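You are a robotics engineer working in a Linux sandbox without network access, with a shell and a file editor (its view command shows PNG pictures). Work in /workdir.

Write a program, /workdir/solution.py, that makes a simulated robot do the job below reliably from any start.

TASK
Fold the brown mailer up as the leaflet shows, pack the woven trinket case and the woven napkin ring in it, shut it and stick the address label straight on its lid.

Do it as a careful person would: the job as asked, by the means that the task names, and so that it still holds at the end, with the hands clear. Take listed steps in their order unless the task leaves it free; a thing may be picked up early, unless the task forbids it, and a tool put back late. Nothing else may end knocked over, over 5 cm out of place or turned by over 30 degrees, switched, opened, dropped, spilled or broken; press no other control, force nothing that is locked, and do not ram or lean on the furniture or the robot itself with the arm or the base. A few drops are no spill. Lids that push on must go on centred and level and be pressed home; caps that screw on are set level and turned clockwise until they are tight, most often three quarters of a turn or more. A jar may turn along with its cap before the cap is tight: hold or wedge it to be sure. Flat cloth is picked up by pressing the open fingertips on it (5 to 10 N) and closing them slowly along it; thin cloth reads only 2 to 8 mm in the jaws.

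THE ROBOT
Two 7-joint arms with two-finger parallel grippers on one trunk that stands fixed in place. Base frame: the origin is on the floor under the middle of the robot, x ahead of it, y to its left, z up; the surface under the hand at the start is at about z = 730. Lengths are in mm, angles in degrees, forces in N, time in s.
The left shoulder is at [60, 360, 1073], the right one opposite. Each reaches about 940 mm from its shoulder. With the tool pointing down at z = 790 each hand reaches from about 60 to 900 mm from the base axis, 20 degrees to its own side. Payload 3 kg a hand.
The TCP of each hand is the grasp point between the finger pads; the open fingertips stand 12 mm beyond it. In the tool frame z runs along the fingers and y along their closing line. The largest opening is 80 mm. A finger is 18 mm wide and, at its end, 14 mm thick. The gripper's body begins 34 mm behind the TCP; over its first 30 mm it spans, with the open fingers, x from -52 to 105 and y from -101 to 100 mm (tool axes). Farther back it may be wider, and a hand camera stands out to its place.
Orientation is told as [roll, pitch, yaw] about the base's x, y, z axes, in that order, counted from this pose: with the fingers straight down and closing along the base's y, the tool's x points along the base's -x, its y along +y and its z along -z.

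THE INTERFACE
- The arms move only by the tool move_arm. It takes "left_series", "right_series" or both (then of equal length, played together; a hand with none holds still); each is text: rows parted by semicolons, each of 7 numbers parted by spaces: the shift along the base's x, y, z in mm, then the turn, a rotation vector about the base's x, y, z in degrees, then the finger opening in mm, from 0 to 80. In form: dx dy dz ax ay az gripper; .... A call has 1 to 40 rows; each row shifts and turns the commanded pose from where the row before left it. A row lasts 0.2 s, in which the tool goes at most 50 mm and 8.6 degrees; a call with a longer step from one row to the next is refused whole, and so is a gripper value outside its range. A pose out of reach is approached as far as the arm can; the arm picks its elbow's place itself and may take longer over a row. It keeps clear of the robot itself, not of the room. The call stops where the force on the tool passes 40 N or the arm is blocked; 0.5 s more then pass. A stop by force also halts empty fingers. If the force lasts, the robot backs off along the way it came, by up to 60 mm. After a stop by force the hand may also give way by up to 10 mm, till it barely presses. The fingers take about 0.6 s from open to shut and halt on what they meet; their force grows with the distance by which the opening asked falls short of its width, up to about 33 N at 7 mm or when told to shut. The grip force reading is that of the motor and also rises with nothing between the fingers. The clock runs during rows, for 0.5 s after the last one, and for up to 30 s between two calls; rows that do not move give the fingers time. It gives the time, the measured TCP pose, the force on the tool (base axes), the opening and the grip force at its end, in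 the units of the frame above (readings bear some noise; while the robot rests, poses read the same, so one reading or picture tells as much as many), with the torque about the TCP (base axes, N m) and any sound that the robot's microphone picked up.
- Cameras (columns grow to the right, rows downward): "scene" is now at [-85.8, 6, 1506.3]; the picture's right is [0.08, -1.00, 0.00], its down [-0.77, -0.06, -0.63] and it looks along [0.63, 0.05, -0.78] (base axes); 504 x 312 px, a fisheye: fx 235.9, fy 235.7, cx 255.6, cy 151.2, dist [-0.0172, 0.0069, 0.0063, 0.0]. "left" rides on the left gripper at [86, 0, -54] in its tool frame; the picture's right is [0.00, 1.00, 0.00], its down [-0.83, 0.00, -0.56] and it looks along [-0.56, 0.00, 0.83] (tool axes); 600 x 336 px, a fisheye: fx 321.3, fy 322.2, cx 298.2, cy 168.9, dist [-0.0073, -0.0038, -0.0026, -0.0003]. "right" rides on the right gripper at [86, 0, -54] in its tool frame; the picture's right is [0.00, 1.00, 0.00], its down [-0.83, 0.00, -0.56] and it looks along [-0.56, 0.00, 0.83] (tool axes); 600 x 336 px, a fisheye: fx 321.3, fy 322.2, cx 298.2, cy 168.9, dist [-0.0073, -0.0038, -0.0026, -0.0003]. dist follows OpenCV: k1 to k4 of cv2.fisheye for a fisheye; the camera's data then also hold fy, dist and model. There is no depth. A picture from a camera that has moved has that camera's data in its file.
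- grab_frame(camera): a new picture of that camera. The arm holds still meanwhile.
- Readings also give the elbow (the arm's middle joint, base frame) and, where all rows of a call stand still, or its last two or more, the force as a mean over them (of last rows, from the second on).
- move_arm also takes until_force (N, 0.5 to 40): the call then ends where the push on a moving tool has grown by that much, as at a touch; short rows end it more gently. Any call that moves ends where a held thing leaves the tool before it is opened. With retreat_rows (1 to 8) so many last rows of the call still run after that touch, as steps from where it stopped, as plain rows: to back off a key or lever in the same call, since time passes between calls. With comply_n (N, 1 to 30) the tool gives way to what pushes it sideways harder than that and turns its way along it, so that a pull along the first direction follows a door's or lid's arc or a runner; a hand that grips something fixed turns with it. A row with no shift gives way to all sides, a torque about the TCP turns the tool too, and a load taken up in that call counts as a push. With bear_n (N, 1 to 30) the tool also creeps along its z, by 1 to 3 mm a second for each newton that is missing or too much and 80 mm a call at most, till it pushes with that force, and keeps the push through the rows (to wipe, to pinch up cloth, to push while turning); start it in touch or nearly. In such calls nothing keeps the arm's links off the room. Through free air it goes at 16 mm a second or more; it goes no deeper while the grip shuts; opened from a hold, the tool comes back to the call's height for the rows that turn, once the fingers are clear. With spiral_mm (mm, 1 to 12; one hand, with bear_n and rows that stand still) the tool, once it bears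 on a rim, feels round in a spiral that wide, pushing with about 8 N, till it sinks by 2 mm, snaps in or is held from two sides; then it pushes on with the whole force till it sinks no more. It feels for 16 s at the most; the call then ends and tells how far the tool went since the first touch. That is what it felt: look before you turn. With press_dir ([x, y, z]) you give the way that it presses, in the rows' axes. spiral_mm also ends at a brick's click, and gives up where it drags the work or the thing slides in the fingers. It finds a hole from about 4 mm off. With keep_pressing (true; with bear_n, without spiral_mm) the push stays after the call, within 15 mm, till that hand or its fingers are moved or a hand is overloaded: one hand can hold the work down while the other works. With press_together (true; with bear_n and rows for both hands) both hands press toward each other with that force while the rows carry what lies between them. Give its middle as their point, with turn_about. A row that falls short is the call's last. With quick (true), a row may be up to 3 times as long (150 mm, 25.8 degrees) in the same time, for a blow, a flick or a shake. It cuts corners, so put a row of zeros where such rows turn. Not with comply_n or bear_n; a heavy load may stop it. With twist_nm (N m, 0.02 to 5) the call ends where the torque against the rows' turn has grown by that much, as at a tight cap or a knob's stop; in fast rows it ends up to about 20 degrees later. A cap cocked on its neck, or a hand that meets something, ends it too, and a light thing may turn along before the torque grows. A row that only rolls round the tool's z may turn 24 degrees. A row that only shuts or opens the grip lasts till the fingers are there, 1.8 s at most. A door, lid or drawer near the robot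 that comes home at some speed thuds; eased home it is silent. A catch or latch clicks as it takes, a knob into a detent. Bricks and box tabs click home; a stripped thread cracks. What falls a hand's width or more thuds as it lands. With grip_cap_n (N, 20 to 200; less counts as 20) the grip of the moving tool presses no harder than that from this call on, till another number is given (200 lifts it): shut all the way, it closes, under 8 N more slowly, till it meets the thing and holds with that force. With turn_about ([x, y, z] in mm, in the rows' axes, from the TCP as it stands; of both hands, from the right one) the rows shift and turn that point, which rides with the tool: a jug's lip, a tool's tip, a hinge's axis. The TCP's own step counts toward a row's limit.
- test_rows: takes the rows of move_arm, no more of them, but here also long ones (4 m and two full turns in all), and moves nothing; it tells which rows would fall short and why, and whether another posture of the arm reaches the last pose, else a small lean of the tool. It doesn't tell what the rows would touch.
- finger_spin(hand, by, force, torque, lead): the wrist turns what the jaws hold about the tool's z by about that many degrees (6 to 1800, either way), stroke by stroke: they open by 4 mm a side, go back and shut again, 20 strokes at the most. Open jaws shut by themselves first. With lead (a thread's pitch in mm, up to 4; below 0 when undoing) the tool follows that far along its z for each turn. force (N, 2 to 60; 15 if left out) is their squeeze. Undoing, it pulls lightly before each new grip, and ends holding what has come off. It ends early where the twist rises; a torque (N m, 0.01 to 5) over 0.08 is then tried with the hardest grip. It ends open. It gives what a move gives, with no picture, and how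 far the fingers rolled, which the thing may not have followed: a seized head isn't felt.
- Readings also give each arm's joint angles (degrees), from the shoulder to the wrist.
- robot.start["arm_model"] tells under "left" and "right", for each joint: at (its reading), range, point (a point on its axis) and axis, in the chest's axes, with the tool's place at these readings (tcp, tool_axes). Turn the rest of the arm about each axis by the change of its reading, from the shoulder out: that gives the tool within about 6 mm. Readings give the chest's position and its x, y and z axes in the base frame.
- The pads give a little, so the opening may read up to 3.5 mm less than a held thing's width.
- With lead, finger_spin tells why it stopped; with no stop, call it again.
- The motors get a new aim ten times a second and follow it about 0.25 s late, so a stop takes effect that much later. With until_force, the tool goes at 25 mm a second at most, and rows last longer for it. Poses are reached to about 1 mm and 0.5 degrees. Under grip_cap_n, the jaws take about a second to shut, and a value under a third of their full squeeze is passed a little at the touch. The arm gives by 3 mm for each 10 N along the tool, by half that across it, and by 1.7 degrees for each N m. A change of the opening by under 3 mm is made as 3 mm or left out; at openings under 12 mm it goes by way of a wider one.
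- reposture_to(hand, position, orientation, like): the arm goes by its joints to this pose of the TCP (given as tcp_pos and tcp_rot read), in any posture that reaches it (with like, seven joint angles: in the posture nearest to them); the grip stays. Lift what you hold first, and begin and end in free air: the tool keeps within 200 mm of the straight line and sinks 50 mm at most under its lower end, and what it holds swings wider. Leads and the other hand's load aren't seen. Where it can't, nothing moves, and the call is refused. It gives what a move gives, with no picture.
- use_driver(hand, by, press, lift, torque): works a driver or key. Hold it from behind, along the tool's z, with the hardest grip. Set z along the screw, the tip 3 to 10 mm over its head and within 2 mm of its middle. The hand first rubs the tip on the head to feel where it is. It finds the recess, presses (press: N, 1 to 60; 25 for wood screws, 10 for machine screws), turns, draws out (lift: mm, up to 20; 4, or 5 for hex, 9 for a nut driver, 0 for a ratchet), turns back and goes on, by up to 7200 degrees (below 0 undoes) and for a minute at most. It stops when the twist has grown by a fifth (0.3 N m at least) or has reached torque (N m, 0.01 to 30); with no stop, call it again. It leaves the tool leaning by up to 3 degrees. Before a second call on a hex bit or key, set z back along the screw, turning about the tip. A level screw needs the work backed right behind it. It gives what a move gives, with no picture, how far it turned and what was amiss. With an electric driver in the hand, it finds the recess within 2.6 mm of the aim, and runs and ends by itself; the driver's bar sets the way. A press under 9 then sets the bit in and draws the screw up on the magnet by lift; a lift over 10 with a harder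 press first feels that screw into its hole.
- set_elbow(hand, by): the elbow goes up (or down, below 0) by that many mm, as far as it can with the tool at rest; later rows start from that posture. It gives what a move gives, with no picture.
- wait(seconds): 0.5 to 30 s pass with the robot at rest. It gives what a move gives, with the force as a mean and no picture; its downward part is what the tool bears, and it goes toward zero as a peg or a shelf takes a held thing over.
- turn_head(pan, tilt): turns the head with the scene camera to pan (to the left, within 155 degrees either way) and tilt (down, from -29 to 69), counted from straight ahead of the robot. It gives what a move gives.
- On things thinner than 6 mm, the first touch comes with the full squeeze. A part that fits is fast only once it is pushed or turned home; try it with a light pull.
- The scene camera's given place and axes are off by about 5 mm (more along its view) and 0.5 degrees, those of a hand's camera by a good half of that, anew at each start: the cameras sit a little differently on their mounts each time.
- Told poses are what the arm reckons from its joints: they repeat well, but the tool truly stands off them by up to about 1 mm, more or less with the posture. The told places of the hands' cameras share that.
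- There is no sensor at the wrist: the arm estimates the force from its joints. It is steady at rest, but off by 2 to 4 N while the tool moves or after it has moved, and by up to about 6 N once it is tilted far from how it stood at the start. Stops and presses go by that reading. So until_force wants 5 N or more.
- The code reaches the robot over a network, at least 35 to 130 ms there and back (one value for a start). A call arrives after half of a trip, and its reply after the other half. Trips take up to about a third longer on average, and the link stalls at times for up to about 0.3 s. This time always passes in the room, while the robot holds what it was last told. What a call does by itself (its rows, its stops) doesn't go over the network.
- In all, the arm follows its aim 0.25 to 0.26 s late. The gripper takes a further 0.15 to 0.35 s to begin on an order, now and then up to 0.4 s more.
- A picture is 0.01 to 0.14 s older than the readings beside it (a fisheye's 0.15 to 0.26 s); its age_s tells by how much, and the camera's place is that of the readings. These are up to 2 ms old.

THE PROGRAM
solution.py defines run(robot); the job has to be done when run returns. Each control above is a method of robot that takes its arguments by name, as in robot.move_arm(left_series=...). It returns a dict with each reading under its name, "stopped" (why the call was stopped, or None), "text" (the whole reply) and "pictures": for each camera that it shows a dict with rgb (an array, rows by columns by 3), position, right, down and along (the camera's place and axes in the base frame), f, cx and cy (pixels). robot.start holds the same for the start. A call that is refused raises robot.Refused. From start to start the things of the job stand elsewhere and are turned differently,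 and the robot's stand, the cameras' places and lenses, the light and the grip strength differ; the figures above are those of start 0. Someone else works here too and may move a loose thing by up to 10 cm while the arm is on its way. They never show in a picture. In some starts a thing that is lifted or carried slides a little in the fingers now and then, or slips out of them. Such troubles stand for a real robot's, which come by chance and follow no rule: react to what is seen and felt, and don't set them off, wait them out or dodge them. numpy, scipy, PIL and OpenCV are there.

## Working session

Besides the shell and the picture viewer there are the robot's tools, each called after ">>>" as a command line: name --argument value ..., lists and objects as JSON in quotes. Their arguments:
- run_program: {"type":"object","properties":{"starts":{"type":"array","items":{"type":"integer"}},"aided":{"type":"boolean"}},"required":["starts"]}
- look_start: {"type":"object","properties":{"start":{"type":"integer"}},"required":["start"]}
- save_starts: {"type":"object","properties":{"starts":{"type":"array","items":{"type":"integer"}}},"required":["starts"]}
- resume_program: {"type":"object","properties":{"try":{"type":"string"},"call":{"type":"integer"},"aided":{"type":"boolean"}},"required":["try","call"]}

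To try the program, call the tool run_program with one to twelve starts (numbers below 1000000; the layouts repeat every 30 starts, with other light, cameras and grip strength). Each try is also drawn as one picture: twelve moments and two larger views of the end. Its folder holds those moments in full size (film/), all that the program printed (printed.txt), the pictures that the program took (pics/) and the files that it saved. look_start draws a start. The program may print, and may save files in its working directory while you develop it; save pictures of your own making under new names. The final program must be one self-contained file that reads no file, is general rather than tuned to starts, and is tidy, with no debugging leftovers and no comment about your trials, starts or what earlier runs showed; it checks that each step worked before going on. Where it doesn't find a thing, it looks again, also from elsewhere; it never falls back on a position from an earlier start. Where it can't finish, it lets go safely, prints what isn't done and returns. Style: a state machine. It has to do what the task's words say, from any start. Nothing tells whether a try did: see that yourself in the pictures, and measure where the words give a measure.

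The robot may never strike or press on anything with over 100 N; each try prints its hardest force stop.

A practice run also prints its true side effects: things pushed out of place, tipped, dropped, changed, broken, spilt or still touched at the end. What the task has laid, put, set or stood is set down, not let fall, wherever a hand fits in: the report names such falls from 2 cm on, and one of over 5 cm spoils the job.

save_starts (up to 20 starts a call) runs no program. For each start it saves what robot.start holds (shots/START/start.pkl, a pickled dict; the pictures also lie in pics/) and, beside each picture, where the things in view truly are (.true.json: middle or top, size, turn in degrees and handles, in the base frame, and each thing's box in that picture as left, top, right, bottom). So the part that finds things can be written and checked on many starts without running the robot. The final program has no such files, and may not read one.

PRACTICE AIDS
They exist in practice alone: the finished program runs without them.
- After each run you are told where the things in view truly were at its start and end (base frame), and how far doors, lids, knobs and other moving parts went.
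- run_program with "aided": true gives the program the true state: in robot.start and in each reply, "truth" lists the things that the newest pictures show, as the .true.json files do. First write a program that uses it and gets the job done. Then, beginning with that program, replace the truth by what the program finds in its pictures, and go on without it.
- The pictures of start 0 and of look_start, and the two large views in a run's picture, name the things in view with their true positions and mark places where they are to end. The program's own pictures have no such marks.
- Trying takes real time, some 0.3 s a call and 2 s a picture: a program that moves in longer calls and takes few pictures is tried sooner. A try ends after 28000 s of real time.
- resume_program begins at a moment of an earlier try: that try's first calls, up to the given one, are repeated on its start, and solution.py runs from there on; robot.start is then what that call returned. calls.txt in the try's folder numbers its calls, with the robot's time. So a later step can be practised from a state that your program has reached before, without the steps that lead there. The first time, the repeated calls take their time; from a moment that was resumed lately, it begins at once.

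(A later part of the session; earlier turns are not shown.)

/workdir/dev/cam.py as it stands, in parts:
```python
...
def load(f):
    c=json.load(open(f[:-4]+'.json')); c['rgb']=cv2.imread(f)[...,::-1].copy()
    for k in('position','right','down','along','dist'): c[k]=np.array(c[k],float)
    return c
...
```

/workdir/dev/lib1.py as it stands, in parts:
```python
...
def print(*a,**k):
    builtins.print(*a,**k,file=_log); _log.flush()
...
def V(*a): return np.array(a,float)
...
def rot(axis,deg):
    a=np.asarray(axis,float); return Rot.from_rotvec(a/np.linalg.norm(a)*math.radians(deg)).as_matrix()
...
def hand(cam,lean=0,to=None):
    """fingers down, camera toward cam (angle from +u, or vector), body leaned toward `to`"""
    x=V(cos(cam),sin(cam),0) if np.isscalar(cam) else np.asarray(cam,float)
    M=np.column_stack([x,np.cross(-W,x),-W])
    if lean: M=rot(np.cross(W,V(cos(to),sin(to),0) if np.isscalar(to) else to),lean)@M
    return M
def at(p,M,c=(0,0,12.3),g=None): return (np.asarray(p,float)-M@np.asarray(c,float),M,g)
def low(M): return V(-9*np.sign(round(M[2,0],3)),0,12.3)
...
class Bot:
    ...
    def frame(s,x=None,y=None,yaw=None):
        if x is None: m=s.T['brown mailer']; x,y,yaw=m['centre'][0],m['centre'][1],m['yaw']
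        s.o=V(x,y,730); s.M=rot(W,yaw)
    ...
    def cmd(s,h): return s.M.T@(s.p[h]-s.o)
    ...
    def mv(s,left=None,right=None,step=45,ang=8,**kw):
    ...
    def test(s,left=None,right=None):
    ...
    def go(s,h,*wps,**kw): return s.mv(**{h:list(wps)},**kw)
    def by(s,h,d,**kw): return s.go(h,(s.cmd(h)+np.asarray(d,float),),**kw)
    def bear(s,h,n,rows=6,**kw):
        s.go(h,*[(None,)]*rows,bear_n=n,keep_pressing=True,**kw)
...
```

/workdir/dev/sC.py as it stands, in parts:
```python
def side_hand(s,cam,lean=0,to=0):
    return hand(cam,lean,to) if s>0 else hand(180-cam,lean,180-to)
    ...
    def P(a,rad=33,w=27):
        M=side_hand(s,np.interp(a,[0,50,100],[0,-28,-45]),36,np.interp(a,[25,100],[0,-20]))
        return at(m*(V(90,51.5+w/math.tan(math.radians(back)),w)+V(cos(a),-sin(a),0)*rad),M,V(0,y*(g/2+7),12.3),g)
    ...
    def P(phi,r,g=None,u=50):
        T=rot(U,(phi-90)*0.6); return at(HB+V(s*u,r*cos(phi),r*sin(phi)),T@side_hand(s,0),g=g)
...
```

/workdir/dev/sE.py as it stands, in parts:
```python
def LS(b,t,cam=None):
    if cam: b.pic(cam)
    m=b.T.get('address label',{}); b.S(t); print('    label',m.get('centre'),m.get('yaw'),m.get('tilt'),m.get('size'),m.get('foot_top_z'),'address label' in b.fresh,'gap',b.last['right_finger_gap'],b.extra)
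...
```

```bash
cd /workdir/dev; cat sD.py sE.py e50.py
```

```text
def wingpose(s,g,u=58,z=95,v=None,vh=53,lam=58):
    M=rot(W,3*s)@side_hand(s,0,lam,0)
    return at((s*u,(vh+2 if v is None else v)-max(g,6)/2,z),M,g=g)
def wingin(b,h,s,snap,vh=53.5,lam=58,g=40,zp=95):
    m=V(s,1,1); M=rot(W,3*s)@side_hand(s,0,lam,0); c=fing(M,-Vv,g)
    P=lambda a,r=34:at(m*V(82+r*cos(a),vh-r*sin(a),np.interp(a,[30,100],[106,zp+5])),M,c,g)
    p=P(-32,40)
    wps=[(p[0]+m*V(70,0,60),side_hand(s,0,30,0),g),(p[0]+m*V(50,0,10),M,g),p]
    b.go(h,*wps); b.S('behind'); snap('behind')
    b.go(h,*[P(a) for a in(-15,0,15,30,45,60,75,90,105,118)],step=10); b.S('118'); snap('118')
    b.go(h,*[wingpose(s,0)]*5); b.S('pinch %.1f'%b.last[h+'_finger_gap']); snap('pinch')
def wingout(b,h,s,snap):
    Q=lambda *a,**k:wingpose(s,*a,**k)
    b.go(h,Q(15,v=58),Q(25,v=62),Q(32,v=62),Q(32,62,v=60),Q(32,75,99,v=60),Q(32,110,105,v=60),Q(32,150,135,v=60),step=15); b.S('out'); snap('out')
def tucksweep(b,h,s,snap,vh=53.5,zh=158,u=10,g=44):
    M0=side_hand(s,0); H=V(s*u,vh,zh); y=np.sign(M0[1,1])*-1
    T=lambda a,r,c:at(H+rot(U,a)@V(0,1.4,r),M0,V(0,y*(g/2+c),12.3),g)
    p=T(-25,44,14)
    wps=[(p[0]+V(s*120,0,20),M0,g),(p[0]+V(0,0,10),),p]
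    b.go(h,*wps); b.S('behind'); snap('behind')
    b.go(h,*[T(a,42,14) for a in(-10,0,10,20,30,45,60,75,90)],step=8); b.S('90'); snap('90')
    b.go(h,T(105,30,0),T(120,33,0),T(135,36,0),T(145,37,0),step=8); b.S('145'); snap('145')
    b.go(h,*[at((s*u,vh-5,126),M0,g=0)]*5); b.S('pinch %.1f'%b.last[h+'_finger_gap']); snap('pinch')
def palmon(b,h,s,snap,vh=53.5,u=10):
    M0=side_hand(s,0); E=lambda v,z,g:at((s*u,v-g/2,z),M0,g=g)
    b.go(h,E(62,126,30),E(70,126,50),E(76,126,70),*[E(vh+25,126,80)]*3,E(vh+25,117,80),step=8)
    b.go(h,E(vh+25,113,80),E(vh+25,110,80),step=3); b.S('palm')
def shutlid(b,h,s,snap,vh=53.5,u=10):
    M0=side_hand(s,0); E=lambda v,z,g:at((s*u,v-g/2,z),M0,g=g); z0=b.cmd(h)[2]-12.3
    palm=lambda t:E(vh+25-99.7*sin(t),z0-99.7*(1-cos(t)),80)
    tip=lambda t,g,d=2,r=48:E(vh-r*sin(t)+1.4*cos(t),58.4+r*cos(t)+1.4*sin(t)-d,g)
    def S(t): b.S(t+' g%.0f'%b.last[h+'_finger_gap'],hs=[h]); snap(t)
    b.go(h,*[palm(t) for t in range(0,16,3)]); S('15')
    b.go(h,*[palm(t) for t in range(18,31,3)]); S('30')
    b.go(h,*[tip(t,g) for t,g in((33,76),(36,72),(39,68),(42,64),(45,60))]); S('45')
    b.go(h,*[tip(t,g) for t,g in((47,56),(49,52),(51,48),(53,45),(55,45),(55,45))]); S('55')
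    b.go(h,*[tip(t,g) for t,g in((58,45),(61,48),(64,48),(67,51),(70,51),(73,51))]); S('73')
    b.go(h,*[tip(73,g) for g in(58,65,72,80,80,80)]); S('wide')
    b.go(h,*[tip(t,80,3) for t in(76,79,82,85,88,90)]); S('90')
    b.go(h,tip(90,80,5),tip(90,80,7)); S('press')
    b.wait(3); S('wait')
    b.by(h,(0,0,12),step=3); S('eased')
    b.by(h,(0,0,70),step=10); S('up')
def edgepose(s,t,d=0,vh=53.5,u=20,g=None):
    r=101.2-d
    return at((s*u,vh-r*sin(t),58.4+r*cos(t)),side_hand(s,0),g=g)
def tipson(b,h,s,snap,vh=53.5,u=10):
    M0=side_hand(s,0); E=lambda v,z,g:at((s*u,v-g/2,z),M0,g=g)
    b.go(h,E(62,126,30),E(68,126,50),E(70,126,70),*[E(70,126,78)]*2,E(70,175,78),step=25)
    b.go(h,*[edgepose(s,0,-12,g=0)]*4,edgepose(s,0,0),edgepose(s,0,3),step=8); b.S('on edge')
def guide(s,v,z=72,u=48,yaw=-30,lam=42):
    M=side_hand(s,yaw,lam,yaw); return at((s*u,v,z),M,V(0,np.sign(M[1,1])*14,12.3),0)
def shutlid(b,h,s,snap):
    o=L if h==R else R
    def S(t): b.S(t); snap(t)
    P=lambda t,d=3:edgepose(s,t,d)
    b.go(o,guide(-s,-110,130,130),guide(-s,-85,76))
    b.go(h,*[P(t) for t in range(0,31,3)]); S('30')
    b.go(h,*[P(t) for t in range(33,55,3)]); S('54')
    b.go(o,guide(-s,-65),guide(-s,-42),step=5); S('guided')
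    b.go(h,*[P(t,2) for t in range(56,69,2)]); S('68')
    b.go(o,guide(-s,-80,76),guide(-s,-110,110,130)); S('away')
    b.go(h,*[P(t,1) for t in range(70,91,2)]); S('90')
    b.by(h,(0,0,-4),step=2); S('press')
    b.wait(4); S('wait')
    b.by(h,(0,0,12),step=3); S('eased')
    b.by(h,(0,0,70),step=10); S('up')
def tuckpinch(b,h,s,snap,vh=53.5,zh=158,u=10,g=44):
    M0=side_hand(s,0); H=V(s*u,vh,zh); y=np.sign(M0[1,1])*-1
    T=lambda a,r,c:at(H+rot(U,a)@V(0,1.4,r),M0,V(0,y*(g/2+c),12.3),g)
    b.go(h,T(105,30,0),T(120,33,0),T(135,36,0),T(145,37,0),step=8); b.S('145'); snap('145')
    b.go(h,*[at((s*u,vh-2,125),M0,g=0)]*5); b.S('pinch %.1f'%b.last[h+'_finger_gap']); snap('pinch')
    b.wait(3)
def shutlid(b,h,s,snap,vh=53.5,u=10,r=64.5,rho=24):
    M0=side_hand(s,0); y=np.sign(M0[1,1]); H=V(s*u,vh,58.4)
    def G(t,p,g,d=0): return at(H+rot(U,t)@V(0,1.4,r)-V(0,0,d),rot(U,p)@M0,V(0,y*max(g,7)/2,12.3),g)
    def lead(w): return [(a[0],a[1],c[2]) for a,c in zip(w,w[1:]+w[-1:])]
    def S(t): b.S(t+' g%.0f'%b.last[h+'_finger_gap'],hs=[h]); snap(t)
    b.go(h,*[G(t,t,0) for t in range(0,rho+1,3)]); S('24'); b.J()
    b.go(h,*lead([G(t,rho,g) for t,g in((25,0),(26,13),(27,16),(29,19),(31,22),(33,25),(36,28),(39,31),(42,34),(45,34))])); S('45')
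    b.go(h,*[G(t,rho,34) for t in range(47,58,2)]); S('57')
    b.go(h,*[G(t,rho,34) for t in range(59,70,2)]); S('69')
    b.go(h,*lead([G(69+i*0.7,p,g) for i,(p,g) in enumerate(((24,34),(21,38),(18,42),(15,46),(12,50),(9,54),(6,58),(3,62),(0,62)))])); S('75')
    b.go(h,*[G(t,0,62,1) for t in range(76,91,2)]); S('90')
    b.by(h,(0,0,-4),step=2); S('press')
    b.wait(4); S('wait')
    b.by(h,(0,0,12),step=3); S('eased')
    b.by(h,(0,0,70),step=10); S('up')
def claw(s,e,g,vh=53.5,u=10,gg=None): return at((s*u,vh+1.4-max(g,7)/2,158-e),side_hand(s,0),g=g if gg is None else gg)
def tuckease(b,h,s,snap):
    b.go(h,*[claw(s,e,g,gg=gg) for e,g,gg in((32,16,25),(28,20,32),(23,26,38),(18,32,44),(13,38,44),(7,44,44),(7,44,44))]); b.S('eased %.1f'%b.last[h+'_finger_gap']); snap('eased')
def tuckpinch(b,h,s,snap):
    b.go(h,*[claw(s,e,g,gg=gg) for e,g,gg in((7,44,40),(8,42,37),(10,40,34),(13,37,31),(16,34,31),(18,31,31))]); b.S('18'); snap('18')
    b.go(h,*[claw(s,e,g,gg=gg) for e,g,gg in((18,31,27),(20,29,24),(22,27,21),(24,24,18),(27,21,18),(29,18,18))]); b.S('29'); snap('29')
    b.go(h,*[claw(s,e,g,gg=0) for e,g in((30,16),(31,12),(32,8),(33,7),(33,7))]); b.S('pinch %.1f'%b.last[h+'_finger_gap']); snap('pinch')
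    b.wait(3)
def lidpose(s,t,p,g,d=0,gg=None,vh=53.5,u=10,r=68.7):
    M0=side_hand(s,0)
    return at(V(s*u,vh,58.4-d)+rot(U,t)@V(0,1.4,r),rot(U,p)@M0,V(0,np.sign(M0[1,1])*max(g,7)/2,12.3),g if gg is None else gg)
def lead(w): return [(a[0],a[1],c[2]) for a,c in zip(w,w[1:]+w[-1:])]
def tuckease(b,h,s,snap):
    b.go(h,*lead([lidpose(s,0,p,g) for p,g in((0,16),(-5,20),(-10,24),(-15,28),(-20,31),(-25,34),(-30,37),(-35,40),(-40,40),(-44,40),(-44,40))])); b.S('eased %.1f'%b.last[h+'_finger_gap']); b.J(); snap('eased')
def shutlid(b,h,s,snap,dl=38,g=31):
    G=lambda *a,**k:lidpose(s,*a,**k)
    def S(t): b.S(t+' g%.1f/%.0f'%(b.last[h+'_finger_gap'],b.last[h+'_grasp_force']),hs=[h]); snap(t)
    b.go(h,*lead([G(0,-44,40),G(0,-42,37),G(0,-40,34),G(0,-dl,g),G(0,-dl,g),G(0,-dl,g)])); S('grip')
    b.go(h,*[G(t,t-dl,g) for t in range(0,31,3)]); S('30')
    b.go(h,*[G(t,t-dl,g) for t in range(33,55,3)]); S('54')
    b.go(h,*[G(t,t-dl,g) for t in range(56,67,2)]); S('66'); b.J()
    b.go(h,*lead([G(66+i*0.8,p,gg) for i,(p,gg) in enumerate(((28,g),(25,35),(22,38),(18,42),(14,46),(10,50),(6,54),(3,58),(0,62),(0,62)))])); S('75')
    b.go(h,*[G(t,0,62,1) for t in range(76,91,2)]); S('90')
    b.by(h,(0,0,-4),step=2); S('press')
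    b.wait(4); S('wait')
    b.by(h,(0,0,12),step=3); S('eased')
    b.by(h,(0,0,70),step=10); S('up')
def tuckwedge(b,h,s,snap,vh=53.5,zh=158,u=10):
    M0=side_hand(s,0); H=V(s*u,vh,zh); y=np.sign(M0[1,1])*-1
    F=lambda a,d,p,g:at(H+rot(U,a)@V(0,1.4,d),rot(U,p)@M0,V(0,y*g/2,12.3),g)
    b.go(h,*lead([F(*x) for x in((90,28,0,44),(93,28,-7,44),(96,28,-14,44),(99,28,-21,44),(102,27,-28,41),(105,27,-35,38),(107,27,-40,38))]),*[lidpose(s,0,-41,37)]*2); b.S('wedge %.1f'%b.last[h+'_finger_gap']); snap('wedge')
def wingback(b,h,s,snap,vh=53.5):
    M=side_hand(s,-45,45,-45); c=fing(M,-Vv,50,y=0)
    P=lambda u,d,z=108:at((s*u,vh-d,z),M,c,50)
    b.go(h,P(125,75,130),P(85,72)); b.go(h,P(62,66),P(57,50),P(58,40),step=12); b.S('hook'); b.J(); snap('hook')
    b.go(h,P(72,40),step=4); b.S('pulled'); snap('pulled')
    b.go(h,P(70,52),P(80,70,115),P(160,80,150),step=20); b.S('off')
def shutlid(b,h,s,snap,dl=39,g=33):
    G=lambda *a,**k:lidpose(s,*a,**k)
    def S(t): b.S(t+' g%.1f/%.0f'%(b.last[h+'_finger_gap'],b.last[h+'_grasp_force']),hs=[h]); snap(t)
    b.go(h,*lead([G(0,-41,37),G(2,-38,35),*[G(t,t-dl,g) for t in range(4,31,3)]])); S('30')
    b.go(h,*[G(t,t-dl,g) for t in range(33,55,3)]); S('54')
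    b.go(h,*[G(t,t-dl,g) for t in range(56,69,2)]); S('68'); b.J()
    b.go(h,*lead([G(68+i*0.8,p,gg) for i,(p,gg) in enumerate(((29,g),(25,36),(22,39),(18,42),(14,46),(10,50),(6,54),(3,58),(0,62),(0,62)))])); S('75')
    b.go(h,*[G(t,0,62,1) for t in range(76,91,2)]); S('90')
    b.by(h,(0,0,-5),step=2); S('press')
    b.wait(6); S('wait')
    b.by(h,(0,0,12),step=3); S('eased')
    b.by(h,(0,0,70),step=10); S('up')
def LS(b,t,cam=None):
    if cam: b.pic(cam)
    m=b.T.get('address label',{}); b.S(t); print('    label',m.get('centre'),m.get('yaw'),m.get('tilt'),m.get('size'),m.get('foot_top_z'),'address label' in b.fresh,'gap',b.last['right_finger_gap'],b.extra)
def picklabel(b,h,s,lam=48):
    M=rot(U,lam)@side_hand(s,0); P=lambda v,z,g=None:at((0,v,z),M,g=g)
    w=[P(-90,150,40),P(-50,95),P(-32,80),P(-22,77)]
    print(b.test(**{h:w}))
    b.go(h,*w[:2]); b.J(); b.go(h,*w[2:],step=10); LS(b,'astride',h)
    b.go(h,P(-22,77,0)); LS(b,'pinch',h)
    b.go(h,P(-22,82),P(-20,92),P(-14,108),step=4); LS(b,'peel',h)
    b.go(h,P(-5,125),P(0,160),step=8); LS(b,'up',h)
def main(b):
    b.frame(689,-242,-92)
    b.go(L,(V(-330,-150,260),hand(180)))
    b.go(R,(V(0,-150,250),side_hand(1,0),40))
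    picklabel(b,R,1)
    b.frame(491,-33,-88)
    M=rot(U,48)@side_hand(1,0)
    b.go(R,at((25,-22,150),M)); b.J()
    b.go(L,(V(-90,10,150),side_hand(-1,0,50,0),80)); LS(b,'over',L); b.pic(R)
```

```bash
cd /workdir/dev; for f in e35 e36 e37 e43 e48; do echo "--- $f"; cat $f.py; done; cat cam.py mont.py L; ls ../runs | tail -5; cat ../runs/056_start0/log.txt; tail -5 ../runs/056_start0/calls.txt | cut -c1-200
```

```text
--- e35
def main(b):
    b.frame(491.3,-39,-90); no=lambda t:0
    b.g[R]=0
    b.go(R,hold(1,w=36.5)); b.S('roll')
    frontear(b,L,-1,no)
    pushback(b,L,-1,no); b.J()
    liftflap(b,L,-1,no)
    sidewall(b,L,-1,no); b.J()
    clickside(b,L,-1,no)
    b.by(L,(-80,0,20))
    takeover(b,L,-1,no)
    liftflap(b,R,1,no)
    sidewall(b,R,1,no); b.J()
    clickside(b,R,1,no)
    b.by(R,(80,0,20)); b.pic('scene'); b.S('end')
--- e36
def main(b):
    b.frame(491.8,-38.5,-90); no=lambda t:0
    b.g[R]=0; b.g[L]=22
    clickside(b,L,-1,no)
    b.by(L,(-80,0,20))
    takeover(b,L,-1,no)
    liftflap(b,R,1,no)
    sidewall(b,R,1,no); b.J()
    clickside(b,R,1,no,pre=True)
    b.by(R,(80,0,20)); b.pic('scene'); b.S('end')
--- e37
def main(b):
    b.frame(491.5,-37,-90); no=lambda t:0
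    b.g[L]=0; b.g[R]=38; h=R; s=1
    M=side_hand(s,-90)
    def P(w,g,u=89.9,v=-10): return at((s*u,v,w),M,g=g)
    n='R'
    def S(t):
        a=[b.ang(k) for k in(n+'outer',n+'top',n+'inner','back','front')]
        tab=93.3+57*cos(a[0])+6.8*cos(a[0]+a[1])+58.1*cos(sum(a[:3])); z=1.4+57*sin(a[0])+6.8*sin(a[0]+a[1])+58.1*sin(sum(a[:3]))
        print(b.n,t,'gap %.1f %.1f'%(b.last[h+'_finger_gap'],b.last[h+'_grasp_force']),b.pos(h),b.force(h),a,'tab %.1f %.1f'%(tab,z),b.T['brown mailer']['centre'])
        return 'click' in b.last['text']
    MODE=0
    if MODE==0:
        b.go(R,*[P(19,0,86)]*5); S('shut')
        for k in range(3):
            g=b.last['right_finger_gap']
            b.go(R,*[P(19+i*0.5,0,94.7-g/2+1) for i in range(6)]); S('up')
    else:
        b.go(R,*[P(18,24,86)]*3); S('24')
        b.go(R,*[P(18,20,88)]*3); S('20')
        for u in(91,94,97,100,103,100,96,92,88): 
            b.go(R,*[P(18,20,u)]*2); S('u%d'%u)
    b.go(R,*[P(19,18)]*3); S('18')
    b.go(R,*[P(19,9.5)]*5); S('9.5')
    for k in range(3):
        b.go(h,*[(None,)]*8,bear_n=28)
        if S('press'): break
    b.go(h,P(19,9.5),*[P(19,30)]*3); S('open')
    b.by(h,(0,0,70)); b.S('up')
--- e43
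def main(b):
    b.frame(491.5,-37,-89); no=lambda t:0
    b.g[L]=0
    b.by(R,(90,0,40))
    wingin(b,R,1,no)
    b.by(R,(0,0,-2))
    b.go(L,(None,None,40)); b.by(L,(-12,0,70)); b.by(L,(-110,0,70)); b.S('free')
    wingin(b,L,-1,no)
    wingout(b,L,-1,no)
    b.go(L,at((-190,70,200),side_hand(-1,0,15,0)))
    tucksweep(b,L,-1,no)
    palmon(b,L,-1,no)
    wingout(b,R,1,no)
    b.go(R,at((220,20,170),side_hand(1,0,15,0)))
    shutlid(b,L,-1,no)
    b.by(L,(-150,0,30))
    b.wait(5)
    b.pic('scene'); b.S('end')
--- e48
def main(b):
    b.frame(491.5,-37,-89); no=lambda t:0
    b.g[R]=0; b.g[L]=44
    tuckwedge(b,L,-1,no)
    wingout(b,R,1,no)
    wingback(b,R,1,no)
    b.go(R,at((220,20,170),side_hand(1,0,15,0)))
    shutlid(b,L,-1,no)
    b.by(L,(-150,0,30))
    b.wait(15)
    b.pic('scene'); b.S('end')
import numpy as np, cv2, json
def load(f):
    c=json.load(open(f[:-4]+'.json')); c['rgb']=cv2.imread(f)[...,::-1].copy()
    for k in('position','right','down','along','dist'): c[k]=np.array(c[k],float)
    return c
def project(c,P):
    d=np.asarray(P,float)-c['position']; x=d@c['right'];y=d@c['down'];z=d@c['along']
    r=np.hypot(x,y)+1e-9; th=np.arctan2(r,z); k=c['dist']; t2=th*th
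    td=th*(1+t2*(k[0]+t2*(k[1]+t2*(k[2]+t2*k[3]))))
    td=np.where(th>1.35,10,td)
    return np.stack([c['cx']+c['f']*td*x/r,c['cy']+c['fy']*td*y/r],-1)
def ray(c,uv):
    uv=np.asarray(uv,float); x=(uv[...,0]-c['cx'])/c['f'];y=(uv[...,1]-c['cy'])/c['fy']; td=np.hypot(x,y)+1e-12; th=td.copy();k=c['dist']
    for i in range(8):
        t2=th*th; th=td/(1+t2*(k[0]+t2*(k[1]+t2*(k[2]+t2*k[3]))))
    s=np.sin(th)/td
    return (x*s)[...,None]*c['right']+(y*s)[...,None]*c['down']+np.cos(th)[...,None]*c['along']
def onz(c,uv,z):
    d=ray(c,uv); return c['position']+d*((z-c['position'][2])/d[...,2])[...,None]
def rect(c,o,ex,ey,ur,vr,s):
    u=np.arange(ur[0],ur[1],1/s);v=np.arange(vr[1],vr[0],-1/s)
    P=np.asarray(o,float)+u[None,:,None]*np.asarray(ex)+v[:,None,None]*np.asarray(ey)
    m=project(c,P).astype(np.float32)
    return cv2.remap(c['rgb'],m[...,0],m[...,1],cv2.INTER_CUBIC)
def grid(im,ur,vr,s,st=20):
    im=im.copy()
    for u in range(int(np.ceil(ur[0]/st))*st,int(ur[1]),st):
        x=int((u-ur[0])*s); im[:,x]=im[:,x]*0.7+np.array([0,0,255])*0.3; cv2.putText(im,str(u),(x+1,10),0,0.35,(255,0,0),1)
    for v in range(int(np.ceil(vr[0]/st))*st+st,int(vr[1]),st):
        y=int((vr[1]-v)*s); im[y]=im[y]*0.7+np.array([0,0,255])*0.3; cv2.putText(im,str(v),(1,y-1),0,0.35,(255,0,0),1)
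    return im
import sys,cv2,numpy as np,glob,os
# usage: mont.py out scale cols files...
def mont(out,files,scale=1.0,cols=2,flip=True):
    ims=[]
    for f in files:
        im=cv2.imread(f)
        if flip and 'scene' not in f and 'film' not in f: im=im[::-1,::-1].copy()
        im=cv2.resize(im,None,fx=scale,fy=scale,interpolation=cv2.INTER_CUBIC if scale>1 else cv2.INTER_AREA)
        cv2.putText(im,os.path.basename(f)[:-4],(3,14),0,0.5,(0,255,255),1)
        ims.append(im)
    H=max(i.shape[0] for i in ims);W=max(i.shape[1] for i in ims)
    ims=[np.pad(i,((0,H-i.shape[0]),(0,W-i.shape[1]),(0,0))) for i in ims]
    while len(ims)%cols: ims.append(ims[0]*0)
    cv2.imwrite(out,np.vstack([np.hstack(ims[r:r+cols]) for r in range(0,len(ims),cols)]))
if __name__=='__main__': mont(sys.argv[1],sys.argv[4:],float(sys.argv[2]),int(sys.argv[3]))
#!/bin/bash
cd /workdir; date +%T; for r in $(ls runs | tail -${2:-1}); do d=runs/$r; echo "== $r"; cat $d/log.txt | sed -E "s/ (L|R)(back|front)Ear=(8[5-9]|90)//g; s/ (L|R)(inner|outer|top)=(8[5-9]|9[0-4])//g" | cut -c1-${1:-200}; tail -5 $d/printed.txt; done
052_start0
053_start0
054_start0
055_start0
056_start0
ok
   J [-15  10  45 122  -9  51 -57] [ -13   28   23  126 -144   25   55] elb [ 184  333 1374] [ 276 -377 1318]
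5 t300 astride l[-329.9 -150.3  259.9] F[0 2 0] r[  0.5 -31.1  85.3] F[ 2 -2  3] | 491 -33 731 -88 0  back=91 front=89 LfrontEar=89 Linner=92 Lwing=91 Louter=90 Ltop=88 lid=92 Rinner=88 Rtop=91 tuck=88
    label [689.0, -242.0, 805.0] -92.0 0 [60.0, 80.0, 0.0] [805.0, 806.0] True gap 40.0 ['taken']
7 t301 pinch l[-329.8 -150.7  260.2] F[-1  2 -1] r[ -0.5 -32.6  93.1] F[ 3 -7 19] | 491 -33 731 -88 0  back=91 front=89 LfrontEar=89 Linner=92 Lwing=91 Louter=90 Ltop=88 lid=92 Rinner=88 Rtop=91 tuck=88
    label [693.0, -241.0, 814.0] -92.0 0 [60.0, 80.0, 0.0] [805.0, 823.0] True gap 0.4 ['taken']
9 t303 peel l[-329.8 -150.2  259.9] F[-1  2  0] r[ -0.9 -23.2 117.2] F[ 2 -2 -1] | 491 -33 731 -88 0  back=91 front=89 LfrontEar=89 Linner=92 Lwing=91 Louter=90 Ltop=88 lid=92 Rinner=88 Rtop=91 tuck=88
    label [699.0, -241.0, 826.0] -92.0 30 [60.0, 80.0, 0.0] [805.0, 847.0] True gap 0.4 ['taken']
11 t306 up l[-329.8 -150.1  259.8] F[-1  2 -1] r[ -0.7  -9.2 168.2] F[ 2 -2  1] | 491 -33 731 -88 0  back=91 LfrontEar=89 Linner=92 Lwing=91 Louter=90 Ltop=88 lid=92 Rinner=88 Router=90 Rtop=91 tuck=88
    label [708.0, -242.0, 869.0] -92.0 46 [60.0, 80.0, 0.0] [841.0, 898.0] True gap 0.4 ['taken']
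   J [-15  10  45 122  -9  51 -57] [   6    9   34  144 -113   34   50] elb [ 184  333 1374] [ 174 -302 1374]
14 t310 over l[-89.5  10.  149.7] F[-2  0 -1] r[ 24.4 -30.8 158.4] F[2 0 2] | 491 -33 731 -88 0 (old) back=91 front=89 Lwing=91 Louter=90 Ltop=88 lid=92 Rinner=88 Router=90 Rtop=91
    label [489.0, -57.0, 860.0] -88.0 47 [60.0, 80.0, 0.0] [831.0, 888.0] True gap 0.4 ['taken']
149 305.7 s grab_frame
150 307.7 s move_arm
151 309.8 s move_arm
152 309.8 s grab_frame
153 309.9 s grab_frame
```

```bash
cd /workdir/dev; cat >> sE.py <<'EOF'
def laylabel(b,h,s,u=25,lam=48,free=60,vfar=43.7,zl=58):
    o=L if h==R else R
    M=rot(U,lam)@side_hand(s,0); P=lambda v,z,g=None:at((u,v,z),M,g=g)
    N=hand(90,22,90); Q=lambda v,z,g=None:at((u,v,z),N,low(N),g=g)
    ch=lambda hh,c:vfar-math.sqrt(c*c-hh*hh)
    b.mv(**{h:[P(ch(40,free),zl+60)],o:[at((-s*120,110,170),N,g=16)]})
    b.go(h,P(ch(42,free),zl+44),step=8); LS(b,'near',o)
    b.go(h,P(ch(40,free),zl+40),P(ch(33,free-.2),zl+33),P(ch(26,free-.5),zl+26),step=4); LS(b,'touch',o)
    b.go(h,P(ch(19,free-1),zl+19),P(ch(13,free-1.6),zl+13),step=4); LS(b,'flat',o)
    w=[Q(90,zl+30),Q(42,zl+10)]
    print(b.test(**{o:w+[Q(40,zl)]}))
    b.go(o,*w); LS(b,'above',o)
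    b.go(o,Q(40,zl+2),step=4); b.bear(o,8,5); LS(b,'pressed',o)
    v0=ch(13,free-1.6); y=rot(U,lam)@Vv
    b.go(h,*[(P(v0,zl+13)[0]+y*g/2,M,12) for g in(2,6,10,12,12)]); LS(b,'open',o)
    p=b.cmd(h)
    b.go(h,(p+V(0,-6,1),),(p+V(0,-12,2),),step=2); LS(b,'back12',o)
    b.go(h,(p+V(0,-30,4),),step=3); LS(b,'back30',o)
    b.go(h,(p+V(0,-50,30),),(p+V(s*150,-50,80),),step=30); LS(b,'away',o)
    b.by(o,(0,5,30)); LS(b,'off',o)
EOF
cat > e51.py <<'EOF'
def main(b):
    b.frame(491,-33,-88); b.g[R]=0
    laylabel(b,R,1)
    b.go(L,at((25,10,170),hand(90))); LS(b,'look',L)
EOF
cat lib1.py sB.py sC.py sD.py sE.py e51.py > ../solution.py
```

```text
(no output)
```

>>> resume_program --try "056_start0" --call 149 --aided true

```text
start 0: the program ran to its end; ended at 329 s after 25 calls; force stops 0; side effects: none; picture: runs/057_start0/film.png
truly, at the start (base frame, mm): brown mailer middle [410.0, -30.0, 731.0], turned -84.0 degrees; woven trinket case middle [421.0, 275.0, 741.0], turned -167.0 degrees; brown mailer inside top [414.0, -30.0, 733.0], turned -84.0 degrees; woven napkin ring middle [534.0, 216.0, 740.0], turned 26.0 degrees; address label middle [689.0, -242.0, 805.0], turned -92.0 degrees; label feeder middle [732.0, -243.0, 767.0], turned -92.0 degrees; brown mailer right lid wing middle [578.0, -116.0, 731.0], turned to 0.0 degrees (shut 90.0, open 0.0); brown mailer right back ear middle [499.0, -134.0, 731.0], turned to 0.0 degrees (shut 90.0, open 0.0); brown mailer right inner wall middle [429.0, -214.0, 731.0], turned to -0.0 degrees (shut 90.0, open 0.0); brown mailer right wall top middle [425.0, -183.0, 731.0], turned to -0.0 degrees (shut 90.0, open 0.0); brown mailer right outer wall middle [422.0, -152.0, 731.0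], turned to -0.0 degrees (shut 90.0, open 0.0); brown mailer lid middle [567.0, -14.0, 731.0], turned to -0.0 degrees (shut 90.0, open 0.0); brown mailer tuck flap middle [642.0, -6.0, 731.0], turned to -0.0 degrees (shut 90.0, open 0.0); brown mailer back wall middle [489.0, -22.0, 731.0], turned to -0.0 degrees (shut 90.0, open 0.0); brown mailer right front ear middle [343.0, -150.0, 731.0], turned to -0.0 degrees (shut 90.0, open 0.0); brown mailer left lid wing middle [557.0, 88.0, 731.0], turned to 0.0 degrees (shut 90.0, open 0.0)
truly, at the end (base frame, mm): woven trinket case middle [421.0, 275.0, 741.0], turned -167.0 degrees; woven napkin ring middle [520.0, 206.0, 740.0], turned 21.0 degrees; address label middle [502.0, -58.0, 789.0], turned -87.0 degrees; brown mailer lid middle [491.0, -33.0, 787.0], turned to 91.1 degrees (shut 90.0, open 0.0); brown mailer right wall top middle [493.0, -123.0, 788.0], turned to 91.1 degrees (shut 90.0, open 0.0); brown mailer right lid wing middle [494.0, -115.0, 766.0], turned to 88.9 degrees (shut 90.0, open 0.0); brown mailer back wall middle [541.0, -32.0, 760.0], turned to 91.2 degrees (shut 90.0, open 0.0); brown mailer right inner wall middle [493.0, -119.0, 761.0], turned to 88.2 degrees (shut 90.0, open 0.0); brown mailer tuck flap middle [442.0, -34.0, 760.0], turned to 88.5 degrees (shut 90.0, open 0.0); brown mailer front wall middle [439.0, -34.0, 760.0], turned to 89.3 degrees (shut 90.0, open 0.0); brown mailer right outer wall middle [493.0, -127.0, 760.0], turned to 89.5 degrees (shut 90.0, open 0.0); brown mailer left wall top middle [488.0, 57.0, 789.0], turned to 87.5 degrees (shut 90.0, open 0.0); brown mailer left lid wing middle [489.0, 49.0, 766.0], turned to 90.8 degrees (shut 90.0, open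 0.0); brown mailer left inner wall middle [488.0, 53.0, 761.0], turned to 91.8 degrees (shut 90.0, open 0.0); brown mailer left outer wall middle [488.0, 60.0, 760.0], turned to 89.5 degrees (shut 90.0, open 0.0); label feeder middle [732.0, -243.0, 767.0], turned -92.0 degrees
truly, parts that move: brown mailer right lid wing turns from 90 (shut) to 0 (open) degrees: 0 at the start, 0 to 88.9 on the way, 88.9 at the end; brown mailer right back ear turns from 90 (shut) to 0 (open) degrees: 0 at the start, 0 to 89.4 on the way, 89.4 at the end; brown mailer right inner wall turns from 90 (shut) to 0 (open) degrees: -0 at the start, -0 to 88.2 on the way, 88.2 at the end; brown mailer right wall top turns from 90 (shut) to 0 (open) degrees: -0 at the start, -0 to 91.2 on the way, 91.1 at the end; brown mailer right outer wall turns from 90 (shut) to 0 (open) degrees: -0 at the start, -0 to 89.5 on the way, 89.5 at the end; brown mailer lid turns from 90 (shut) to 0 (open) degrees: -0 at the start, -0 to 91.5 on the way, 91.1 at the end; brown mailer tuck flap turns from 90 (shut) to 0 (open) degrees: -0 at the start, -0 to 88.5 on the way, 88.5 at the end; brown mailer back wall turns from 90 (shut) to 0 (open) degrees: -0 at the start, -0 to 91.2 on the way, 91.2 at the end
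```

```bash
cd /workdir; ./dev/L 170 | cut -c1-150; ls runs/057_start0/pics | tail -24 | tr '\n' ' '; python3 dev/mont.py pics/a.png 0.8 3 $(ls runs/057_start0/pics/*left.png | tail -11)
```

```text
19:36:30
== 057_start0
3 t310 near l[-119.   114.1  182. ] F[ 0  2 -1] r[ 25.   -8.6 110.1] F[2 0 2] | 491 -33 731 -88 0  back=91 front=89 Lwing=91 lid=92
    label [514.0, -57.0, 814.0] -88.0 40 [60.0, 80.0, 0.0] [788.0, 840.0] True gap 0.4 ['taken']
5 t312 touch l[-119.   114.2  181.9] F[ 0  1 -2] r[ 25.8 -19.   92.7] F[1 1 2] | 491 -33 731 -88 0  back=91 front=89 Lwing=91 lid=92
    label [508.0, -58.0, 806.0] -88.0 21 [60.0, 80.0, 0.0] [789.0, 822.0] True gap 0.4 ['taken']
7 t313 flat l[-119.   114.1  182. ] F[ 0  1 -2] r[ 25.4 -21.7  79.5] F[ 1 -2  4] | 491 -33 731 -88 0 (old) back=91 front=89 Lwing=91 lid=92
    label [507.0, -57.0, 800.0] -87.0 0 [60.0, 80.0, 0.0] [790.0, 809.0] True gap 0.4 ['taken']
ok
9 t315 above l[26.  38.2 83.9] F[ 0  2 -2] r[ 25.5 -22.   79.5] F[2 0 2] | 491 -33 731 -88 0  back=91 front=89 lid=92
    label [506.0, -58.0, 800.0] -87.0 0 [60.0, 80.0, 0.0] [790.0, 809.0] True gap 0.4 ['taken']
12 t318 pressed l[26.2 35.6 74.8] F[1 2 8] r[ 25.7 -22.1  79.2] F[ 2 -1  1] | 491 -33 732 -88 0  back=91 front=89 lid=91
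    label [506.0, -58.0, 799.0] -87.0 3 [60.0, 80.0, 0.0] [789.0, 809.0] True gap 0.4 ['taken']
14 t320 open l[26.2 35.8 74.8] F[0 2 8] r[ 25.1 -18.9  83.9] F[ 4 -2  0] | 490 -33 731 -88 0  back=91 front=89 lid=91
    label [506.0, -58.0, 799.0] -87.0 1 [60.0, 80.0, 0.0] [789.0, 809.0] True gap 12.2 ['taken']
16 t322 back12 l[26.2 35.8 74.8] F[1 2 8] r[ 26.  -30.2  85.2] F[1 1 1] | 490 -33 731 -88 0  back=91 front=89 lid=91
    label [504.0, -58.0, 796.0] -87.0 1 [60.0, 80.0, 0.0] [789.0, 803.0] True gap 12.2 ['taken']
18 t324 back30 l[26.2 35.7 74.8] F[0 2 9] r[ 25.9 -49.3  87.6] F[2 1 1] | 490 -33 731 -88 0  back=91 front=89 lid=91
    label [502.0, -58.0, 790.0] -87.0 1 [60.0, 80.0, 0.0] [789.0, 791.0] True gap 12.2 ['taken']
20 t327 away l[26.3 35.7 74.8] F[0 3 8] r[176.  -69.1 163.1] F[ 1 -1  2] | 490 -33 731 -88 0  back=91 front=89 lid=91
    label [502.0, -58.0, 789.0] -87.0 0 [60.0, 80.0, 0.0] [788.0, 791.0] True gap 12.2 ['taken']
22 t328 off l[ 25.3  38.9 101.6] F[ 0  2 -1] r[175.6 -68.8 162.9] F[ 2 -2  2] | 490 -33 731 -88 0  back=91 front=89 lid=91
    label [502.0, -58.0, 789.0] -87.0 2 [60.0, 80.0, 0.0] [787.0, 791.0] True gap 12.2 ['taken']
24 t329 look l[ 24.    8.9 178.9] F[0 3 0] r[175.3 -68.1 163. ] F[ 3 -1  2] | 490 -33 731 -88 0 (old) back=91 front=89 Lwing=91 lid=91 Rwing=89 tuck=8
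    label [502.0, -58.0, 789.0] -87.0 2 [60.0, 80.0, 0.0] [787.0, 791.0] True gap 12.2 ['taken']
194_right.json 194_right.png 198_left.json 198_left.png 200_left.json 200_left.png 202_left.json 202_left.png 205_left.json 205_left.png 208_left.json 208_left.png 210_left.json 210_left.png 212_left.json 212_left.png 214_left.json 214_left.png 217_left.json 217_left.png 219_left.json 219_left.png 221_left.json 221_left.png 
```

View /workdir/pics/a.png

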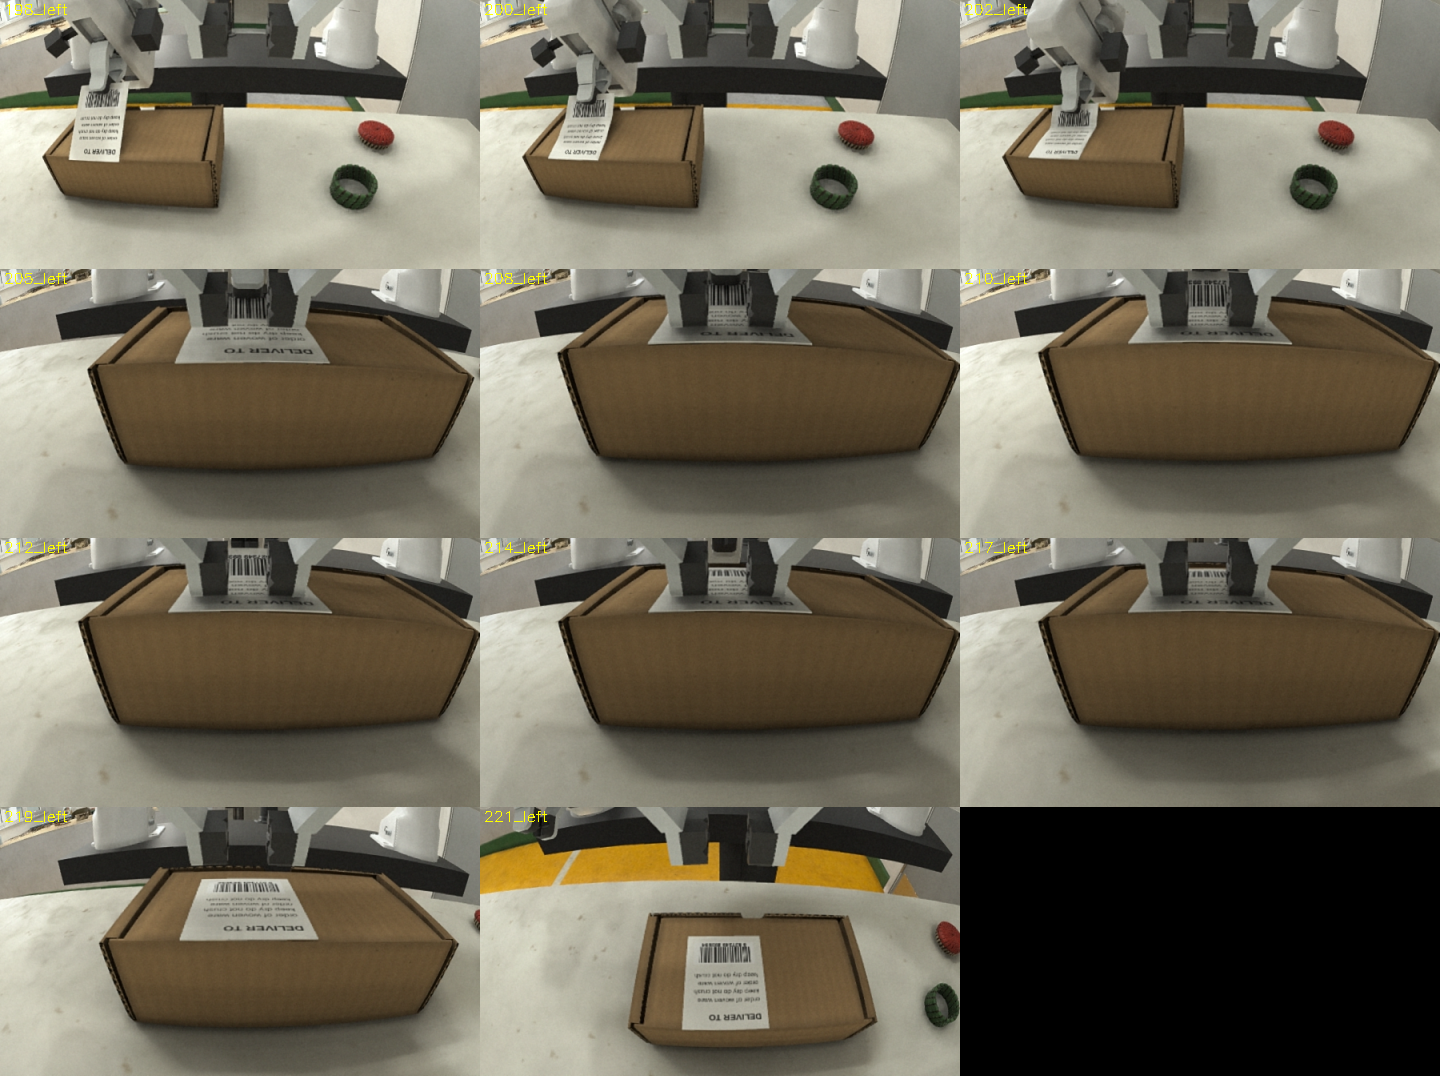

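```bash
cd /workdir; ls runs | tr '\n' ' '; grep -l -i "drag" dev/e*.py dev/r1.py; cat summ.py | head -30; for r in $(ls runs | head -8); do echo "== $r"; ls runs/$r | tr '\n' ' '; done
```

```text
003_start0 004_start0 005_start0 006_start0 007_start0 008_start0 009_start0 010_start0 011_start0 012_start6 013_start6 014_start5 014_start6 014_start9 015_start0 016_start0 016_start6 017_start6 018_start0 018_start6 019_start0 020_start6 020_start7 021_start0 022_start1 022_start6 022_start9 023_start1 023_start6 024_start0 025_start6 026_start6 027_start0 028_start0 029_start0 030_start0 031_start0 032_start0 033_start0 034_start0 035_start0 036_start0 037_start0 038_start0 039_start0 040_start0 041_start0 042_start0 043_start0 044_start0 045_start0 046_start0 047_start0 048_start0 049_start0 050_start0 051_start0 052_start0 053_start0 054_start0 055_start0 056_start0 057_start0 dev/e19.py
dev/e28.py
import json,pickle
for i in range(30):
    T={}
    for c in ['scene','left','right']:
        for t in json.load(open(f'shots/{i}/pics/000_{c}.true.json'))['things']: T[t['name']]=t
    s=pickle.load(open(f'shots/{i}/start.pkl','rb'))
    print(i, s['left_tcp_pos'], s['right_tcp_pos'], s['chest position'], s['head pan, tilt'])
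    for n,t in T.items():
        if 'moves' in t: continue
        print('    ',n,t.get('centre',t.get('top')),t['size'],t['yaw'])
== 003_start0
calls.txt film film.png pics printed.txt solution.py == 004_start0
calls.txt film film.png pics printed.txt solution.py == 005_start0
calls.txt film film.png pics printed.txt solution.py == 006_start0
calls.txt film film.png pics printed.txt solution.py == 007_start0
calls.txt film film.png pics printed.txt solution.py == 008_start0
calls.txt film film.png pics printed.txt solution.py == 009_start0
calls.txt film film.png pics printed.txt solution.py == 010_start0
calls.txt film film.png log.txt pics printed.txt solution.py 
```

```bash
cd /workdir; cat dev/kin.py; python3 - <<'EOF'
import json,glob
for n in range(30):
    T={}
    for f in glob.glob(f'/workdir/shots/{n}/pics/*.true.json'):
        j=json.load(open(f))
        for t in (j if isinstance(j,list) else j.get('things',j)):
            T[t['name']]=t
    def s(k):
        t=T.get(k)
        return '   -   ' if not t else '%4d %4d %4d'%(t['centre'][0],t['centre'][1],t['yaw'])
    print('%2d'%n,'|',s('brown mailer'),'|',s('woven trinket case'),'|',s('woven napkin ring'),'|',s('label feeder'),'|',s('address label'), [k for k in T if 'mailer' not in k and 'woven' not in k and 'label' not in k])
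EOF
```

```text
import numpy as np, pickle
from lib0 import *
S=pickle.load(open('/workdir/shots/0/start.pkl','rb'))
AM=S['arm_model']; CH=np.array([0,0,1073.])
def rod(a,t):
    K=np.array([[0,-a[2],a[1]],[a[2],0,-a[0]],[-a[1],a[0],0]]); return np.eye(3)+np.sin(t)*K+(1-np.cos(t))*K@K
def fk(h,q):
    m=AM[h]; R=np.eye(3); t=np.zeros(3); ax=[];pt=[]
    for i in range(7):
        a=np.array(m['axis'][i]);a/=np.linalg.norm(a); p=np.array(m['point'][i])+CH
        ax.append(R@a); pt.append(R@p+t)
        Ri=rod(a,np.radians(q[i]-m['at'][i])); t=t+R@(p-Ri@p); R=R@Ri
    return R@(np.array(m['tcp'])+CH)+t, R@np.array(m['tool_axes']).T, np.array(ax), np.array(pt)
def ik(h,p,Rt,q0=None,it=150):
    m=AM[h]; rg=np.array(m['range']); q=np.array(m['at'] if q0 is None else q0,float)
    for k in range(it):
        P,R,ax,pt=fk(h,q)
        e=np.r_[(p-P)/1000,Rot.from_matrix(Rt@R.T).as_rotvec()*0.3]
        J=np.vstack([np.cross(ax,(P-pt)/1000).T,ax.T*0.3])
        Ji=J.T@np.linalg.inv(J@J.T+1e-5*np.eye(6))
        lo=(q-rg[:,0]);hi=(rg[:,1]-q)
        g=(np.exp(-lo/12)-np.exp(-hi/12))*0.3; g[2]-=np.radians(q[2])*0.01; g[4]-=np.radians(q[4])*0.01
        dq=Ji@e; n=np.abs(dq).max(); dq*=min(1,0.2/(n+1e-9))
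        dq+= (np.eye(7)-Ji@J)@g*(1 if k<it-8 else 0)
        q=np.clip(q+np.degrees(dq),rg[:,0],rg[:,1])
    P,R,ax,pt=fk(h,q)
    err=np.linalg.norm(p-P)+np.degrees(np.linalg.norm(Rot.from_matrix(Rt@R.T).as_rotvec()))
    return q,err,np.minimum(q-rg[:,0],rg[:,1]-q).min(),pt
if __name__=='__main__':
    np.set_printoptions(precision=0,suppress=True)
    print(fk('right',[124.3, 51.4, -47.2, 169.3, -0.1, -32.9, 85.7])[0])
    for x in(320,400,480,560,640):
        for nm,z,cam in [('down',(0,0,-1),(0,-1,0)),('in30',(0,.5,-.87),(0,1,0)),('in30c',(0,.5,-.87),(0,-1,0)),('in60',(0,.87,-.5),(0,1,0)),('in90',(0,1,0),(0,0,1)),('fw30',(.5,0,-.87),(-1,0,0)),('fw45',(.7,0,-.7),(1,0,0)),('bk45',(-.7,0,-.7),(-1,0,0))]:
            q=None
            for s in(0.3,0.6,1):
                Rt=tool(z,cam); rv=Rot.from_matrix(Rt@rpy(0,0,90).T).as_rotvec(); 
                q,e,m,pt=ik('right',V(x,-80,760),Rot.from_rotvec(rv*s).as_matrix()@rpy(0,0,90),q,60)
            print(x,nm,q,'err %.0f margin %.0f'%(e,m),pt[3])
 0 |  410  -30  -84 |  421  275 -167 |  534  216   26 |  732 -243  -92 |  689 -242  -92 []
 1 |  610   26   87 |  454  262 -156 |  611  315 -141 |    -    |  531 -378  -63 []
 2 |  386   -5  -50 |  605  314   91 |  492  381   28 |  563 -246  -61 |  525 -267  -61 []
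 3 |  368  -38 -101 |  431  275   37 |  586  223 -129 |  518 -350 -108 |  477 -337 -108 ['leaflet']
 4 |  397  -54  -93 |  322  227   58 |  515  232 -118 |  429 -442 -101 |  387 -434 -101 []
 5 |  484   20 -114 |  609  377 -122 |  515  342   43 |  670 -247  -77 |  628 -257  -77 []
 6 |  512   32 -102 |  609  308 -114 |  449  258  131 |  631 -312  -97 |  588 -306  -97 []
 7 |  469  -28  -87 |  650  278  180 |  660  369  125 |  745 -227  -53 |  711 -253  -53 []
 8 |  444   18 -122 |  615  271  -90 |  492  325  134 |  492 -339  -80 |  450 -346  -80 []
 9 |  486   32  -66 |  586  332   96 |  486  348   73 |  565 -291  -75 |  523 -302  -75 []
10 |  387  -66 -103 |  566  305 -110 |  426  247  -10 |  508 -331  -70 |  467 -346  -70 []
11 |  487  -50  -93 |  639  194  121 |  647  286  -92 |  561 -339 -113 |  522 -323 -113 []
12 |  509   83  164 |  654  245  -92 |  568  240  -71 |  679 -273 -115 |  640 -255 -115 []
13 |  552   26    3 |  578  342  -22 |  394  310 -106 |  708 -168  -93 |  665 -166  -93 []
14 |  397  -55 -105 |  676  191 -106 |  563  184   71 |  502 -316  -73 |  461 -329  -73 []
15 |  509  -19   63 |  516  403 -109 |  384  353   18 |  644 -237  -85 |  602 -240  -85 []
16 |  441    0  -92 |  489  316  160 |  690  290  143 |  716 -221 -113 |  676 -205 -113 []
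17 |  429   20 -110 |  578  261  -82 |  471  399  -64 |  570 -275 -105 |  529 -264 -105 ['leaflet']
18 |  432   -3   26 |  529  282  152 |  748  223   14 |  598 -248 -121 |  561 -226 -121 ['leaflet']
19 |  419  -54 -117 |  623  129   -9 |  674   37  -81 |  623 -343 -119 |  586 -322 -119 ['leaflet']
20 |  461  -12 -117 |  440  251 -120 |  695  302  161 |  653 -314  -69 |  613 -329  -69 []
21 |  545  -71   62 |  464  148  -40 |  624  256  -25 |  542 -373  -90 |  499 -373  -90 []
22 |  379  125  -85 |  579  410  -10 |  618  302 -169 |    -    |  494 -205 -109 []
23 |  376  153  -90 |  546  373   39 |  648  365  -64 |    -    |  435 -253 -105 ['leaflet']
24 |  601  -61  -72 |  659  304   60 |  707  210   35 |    -    |  755 -342  -61 []
25 |  361   90 -104 |  363  390   35 |  530  282  101 |    -    |  534 -292  -71 []
26 |  478 -143  -76 |  703  146   69 |  410  136   62 |  563 -458 -103 |  521 -448 -103 []
27 |  528   65  165 |  644  331  -32 |  396  272  135 |  663 -247  -60 |  625 -268  -60 ['leaflet']
28 |  454   -8 -177 |  560  168   29 |  417  141  134 |  546 -355  -90 |  503 -355  -90 []
29 |  404    3 -104 |  553  268   -6 |  464  394  -22 |  547 -285 -108 |  506 -271 -108 []
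```

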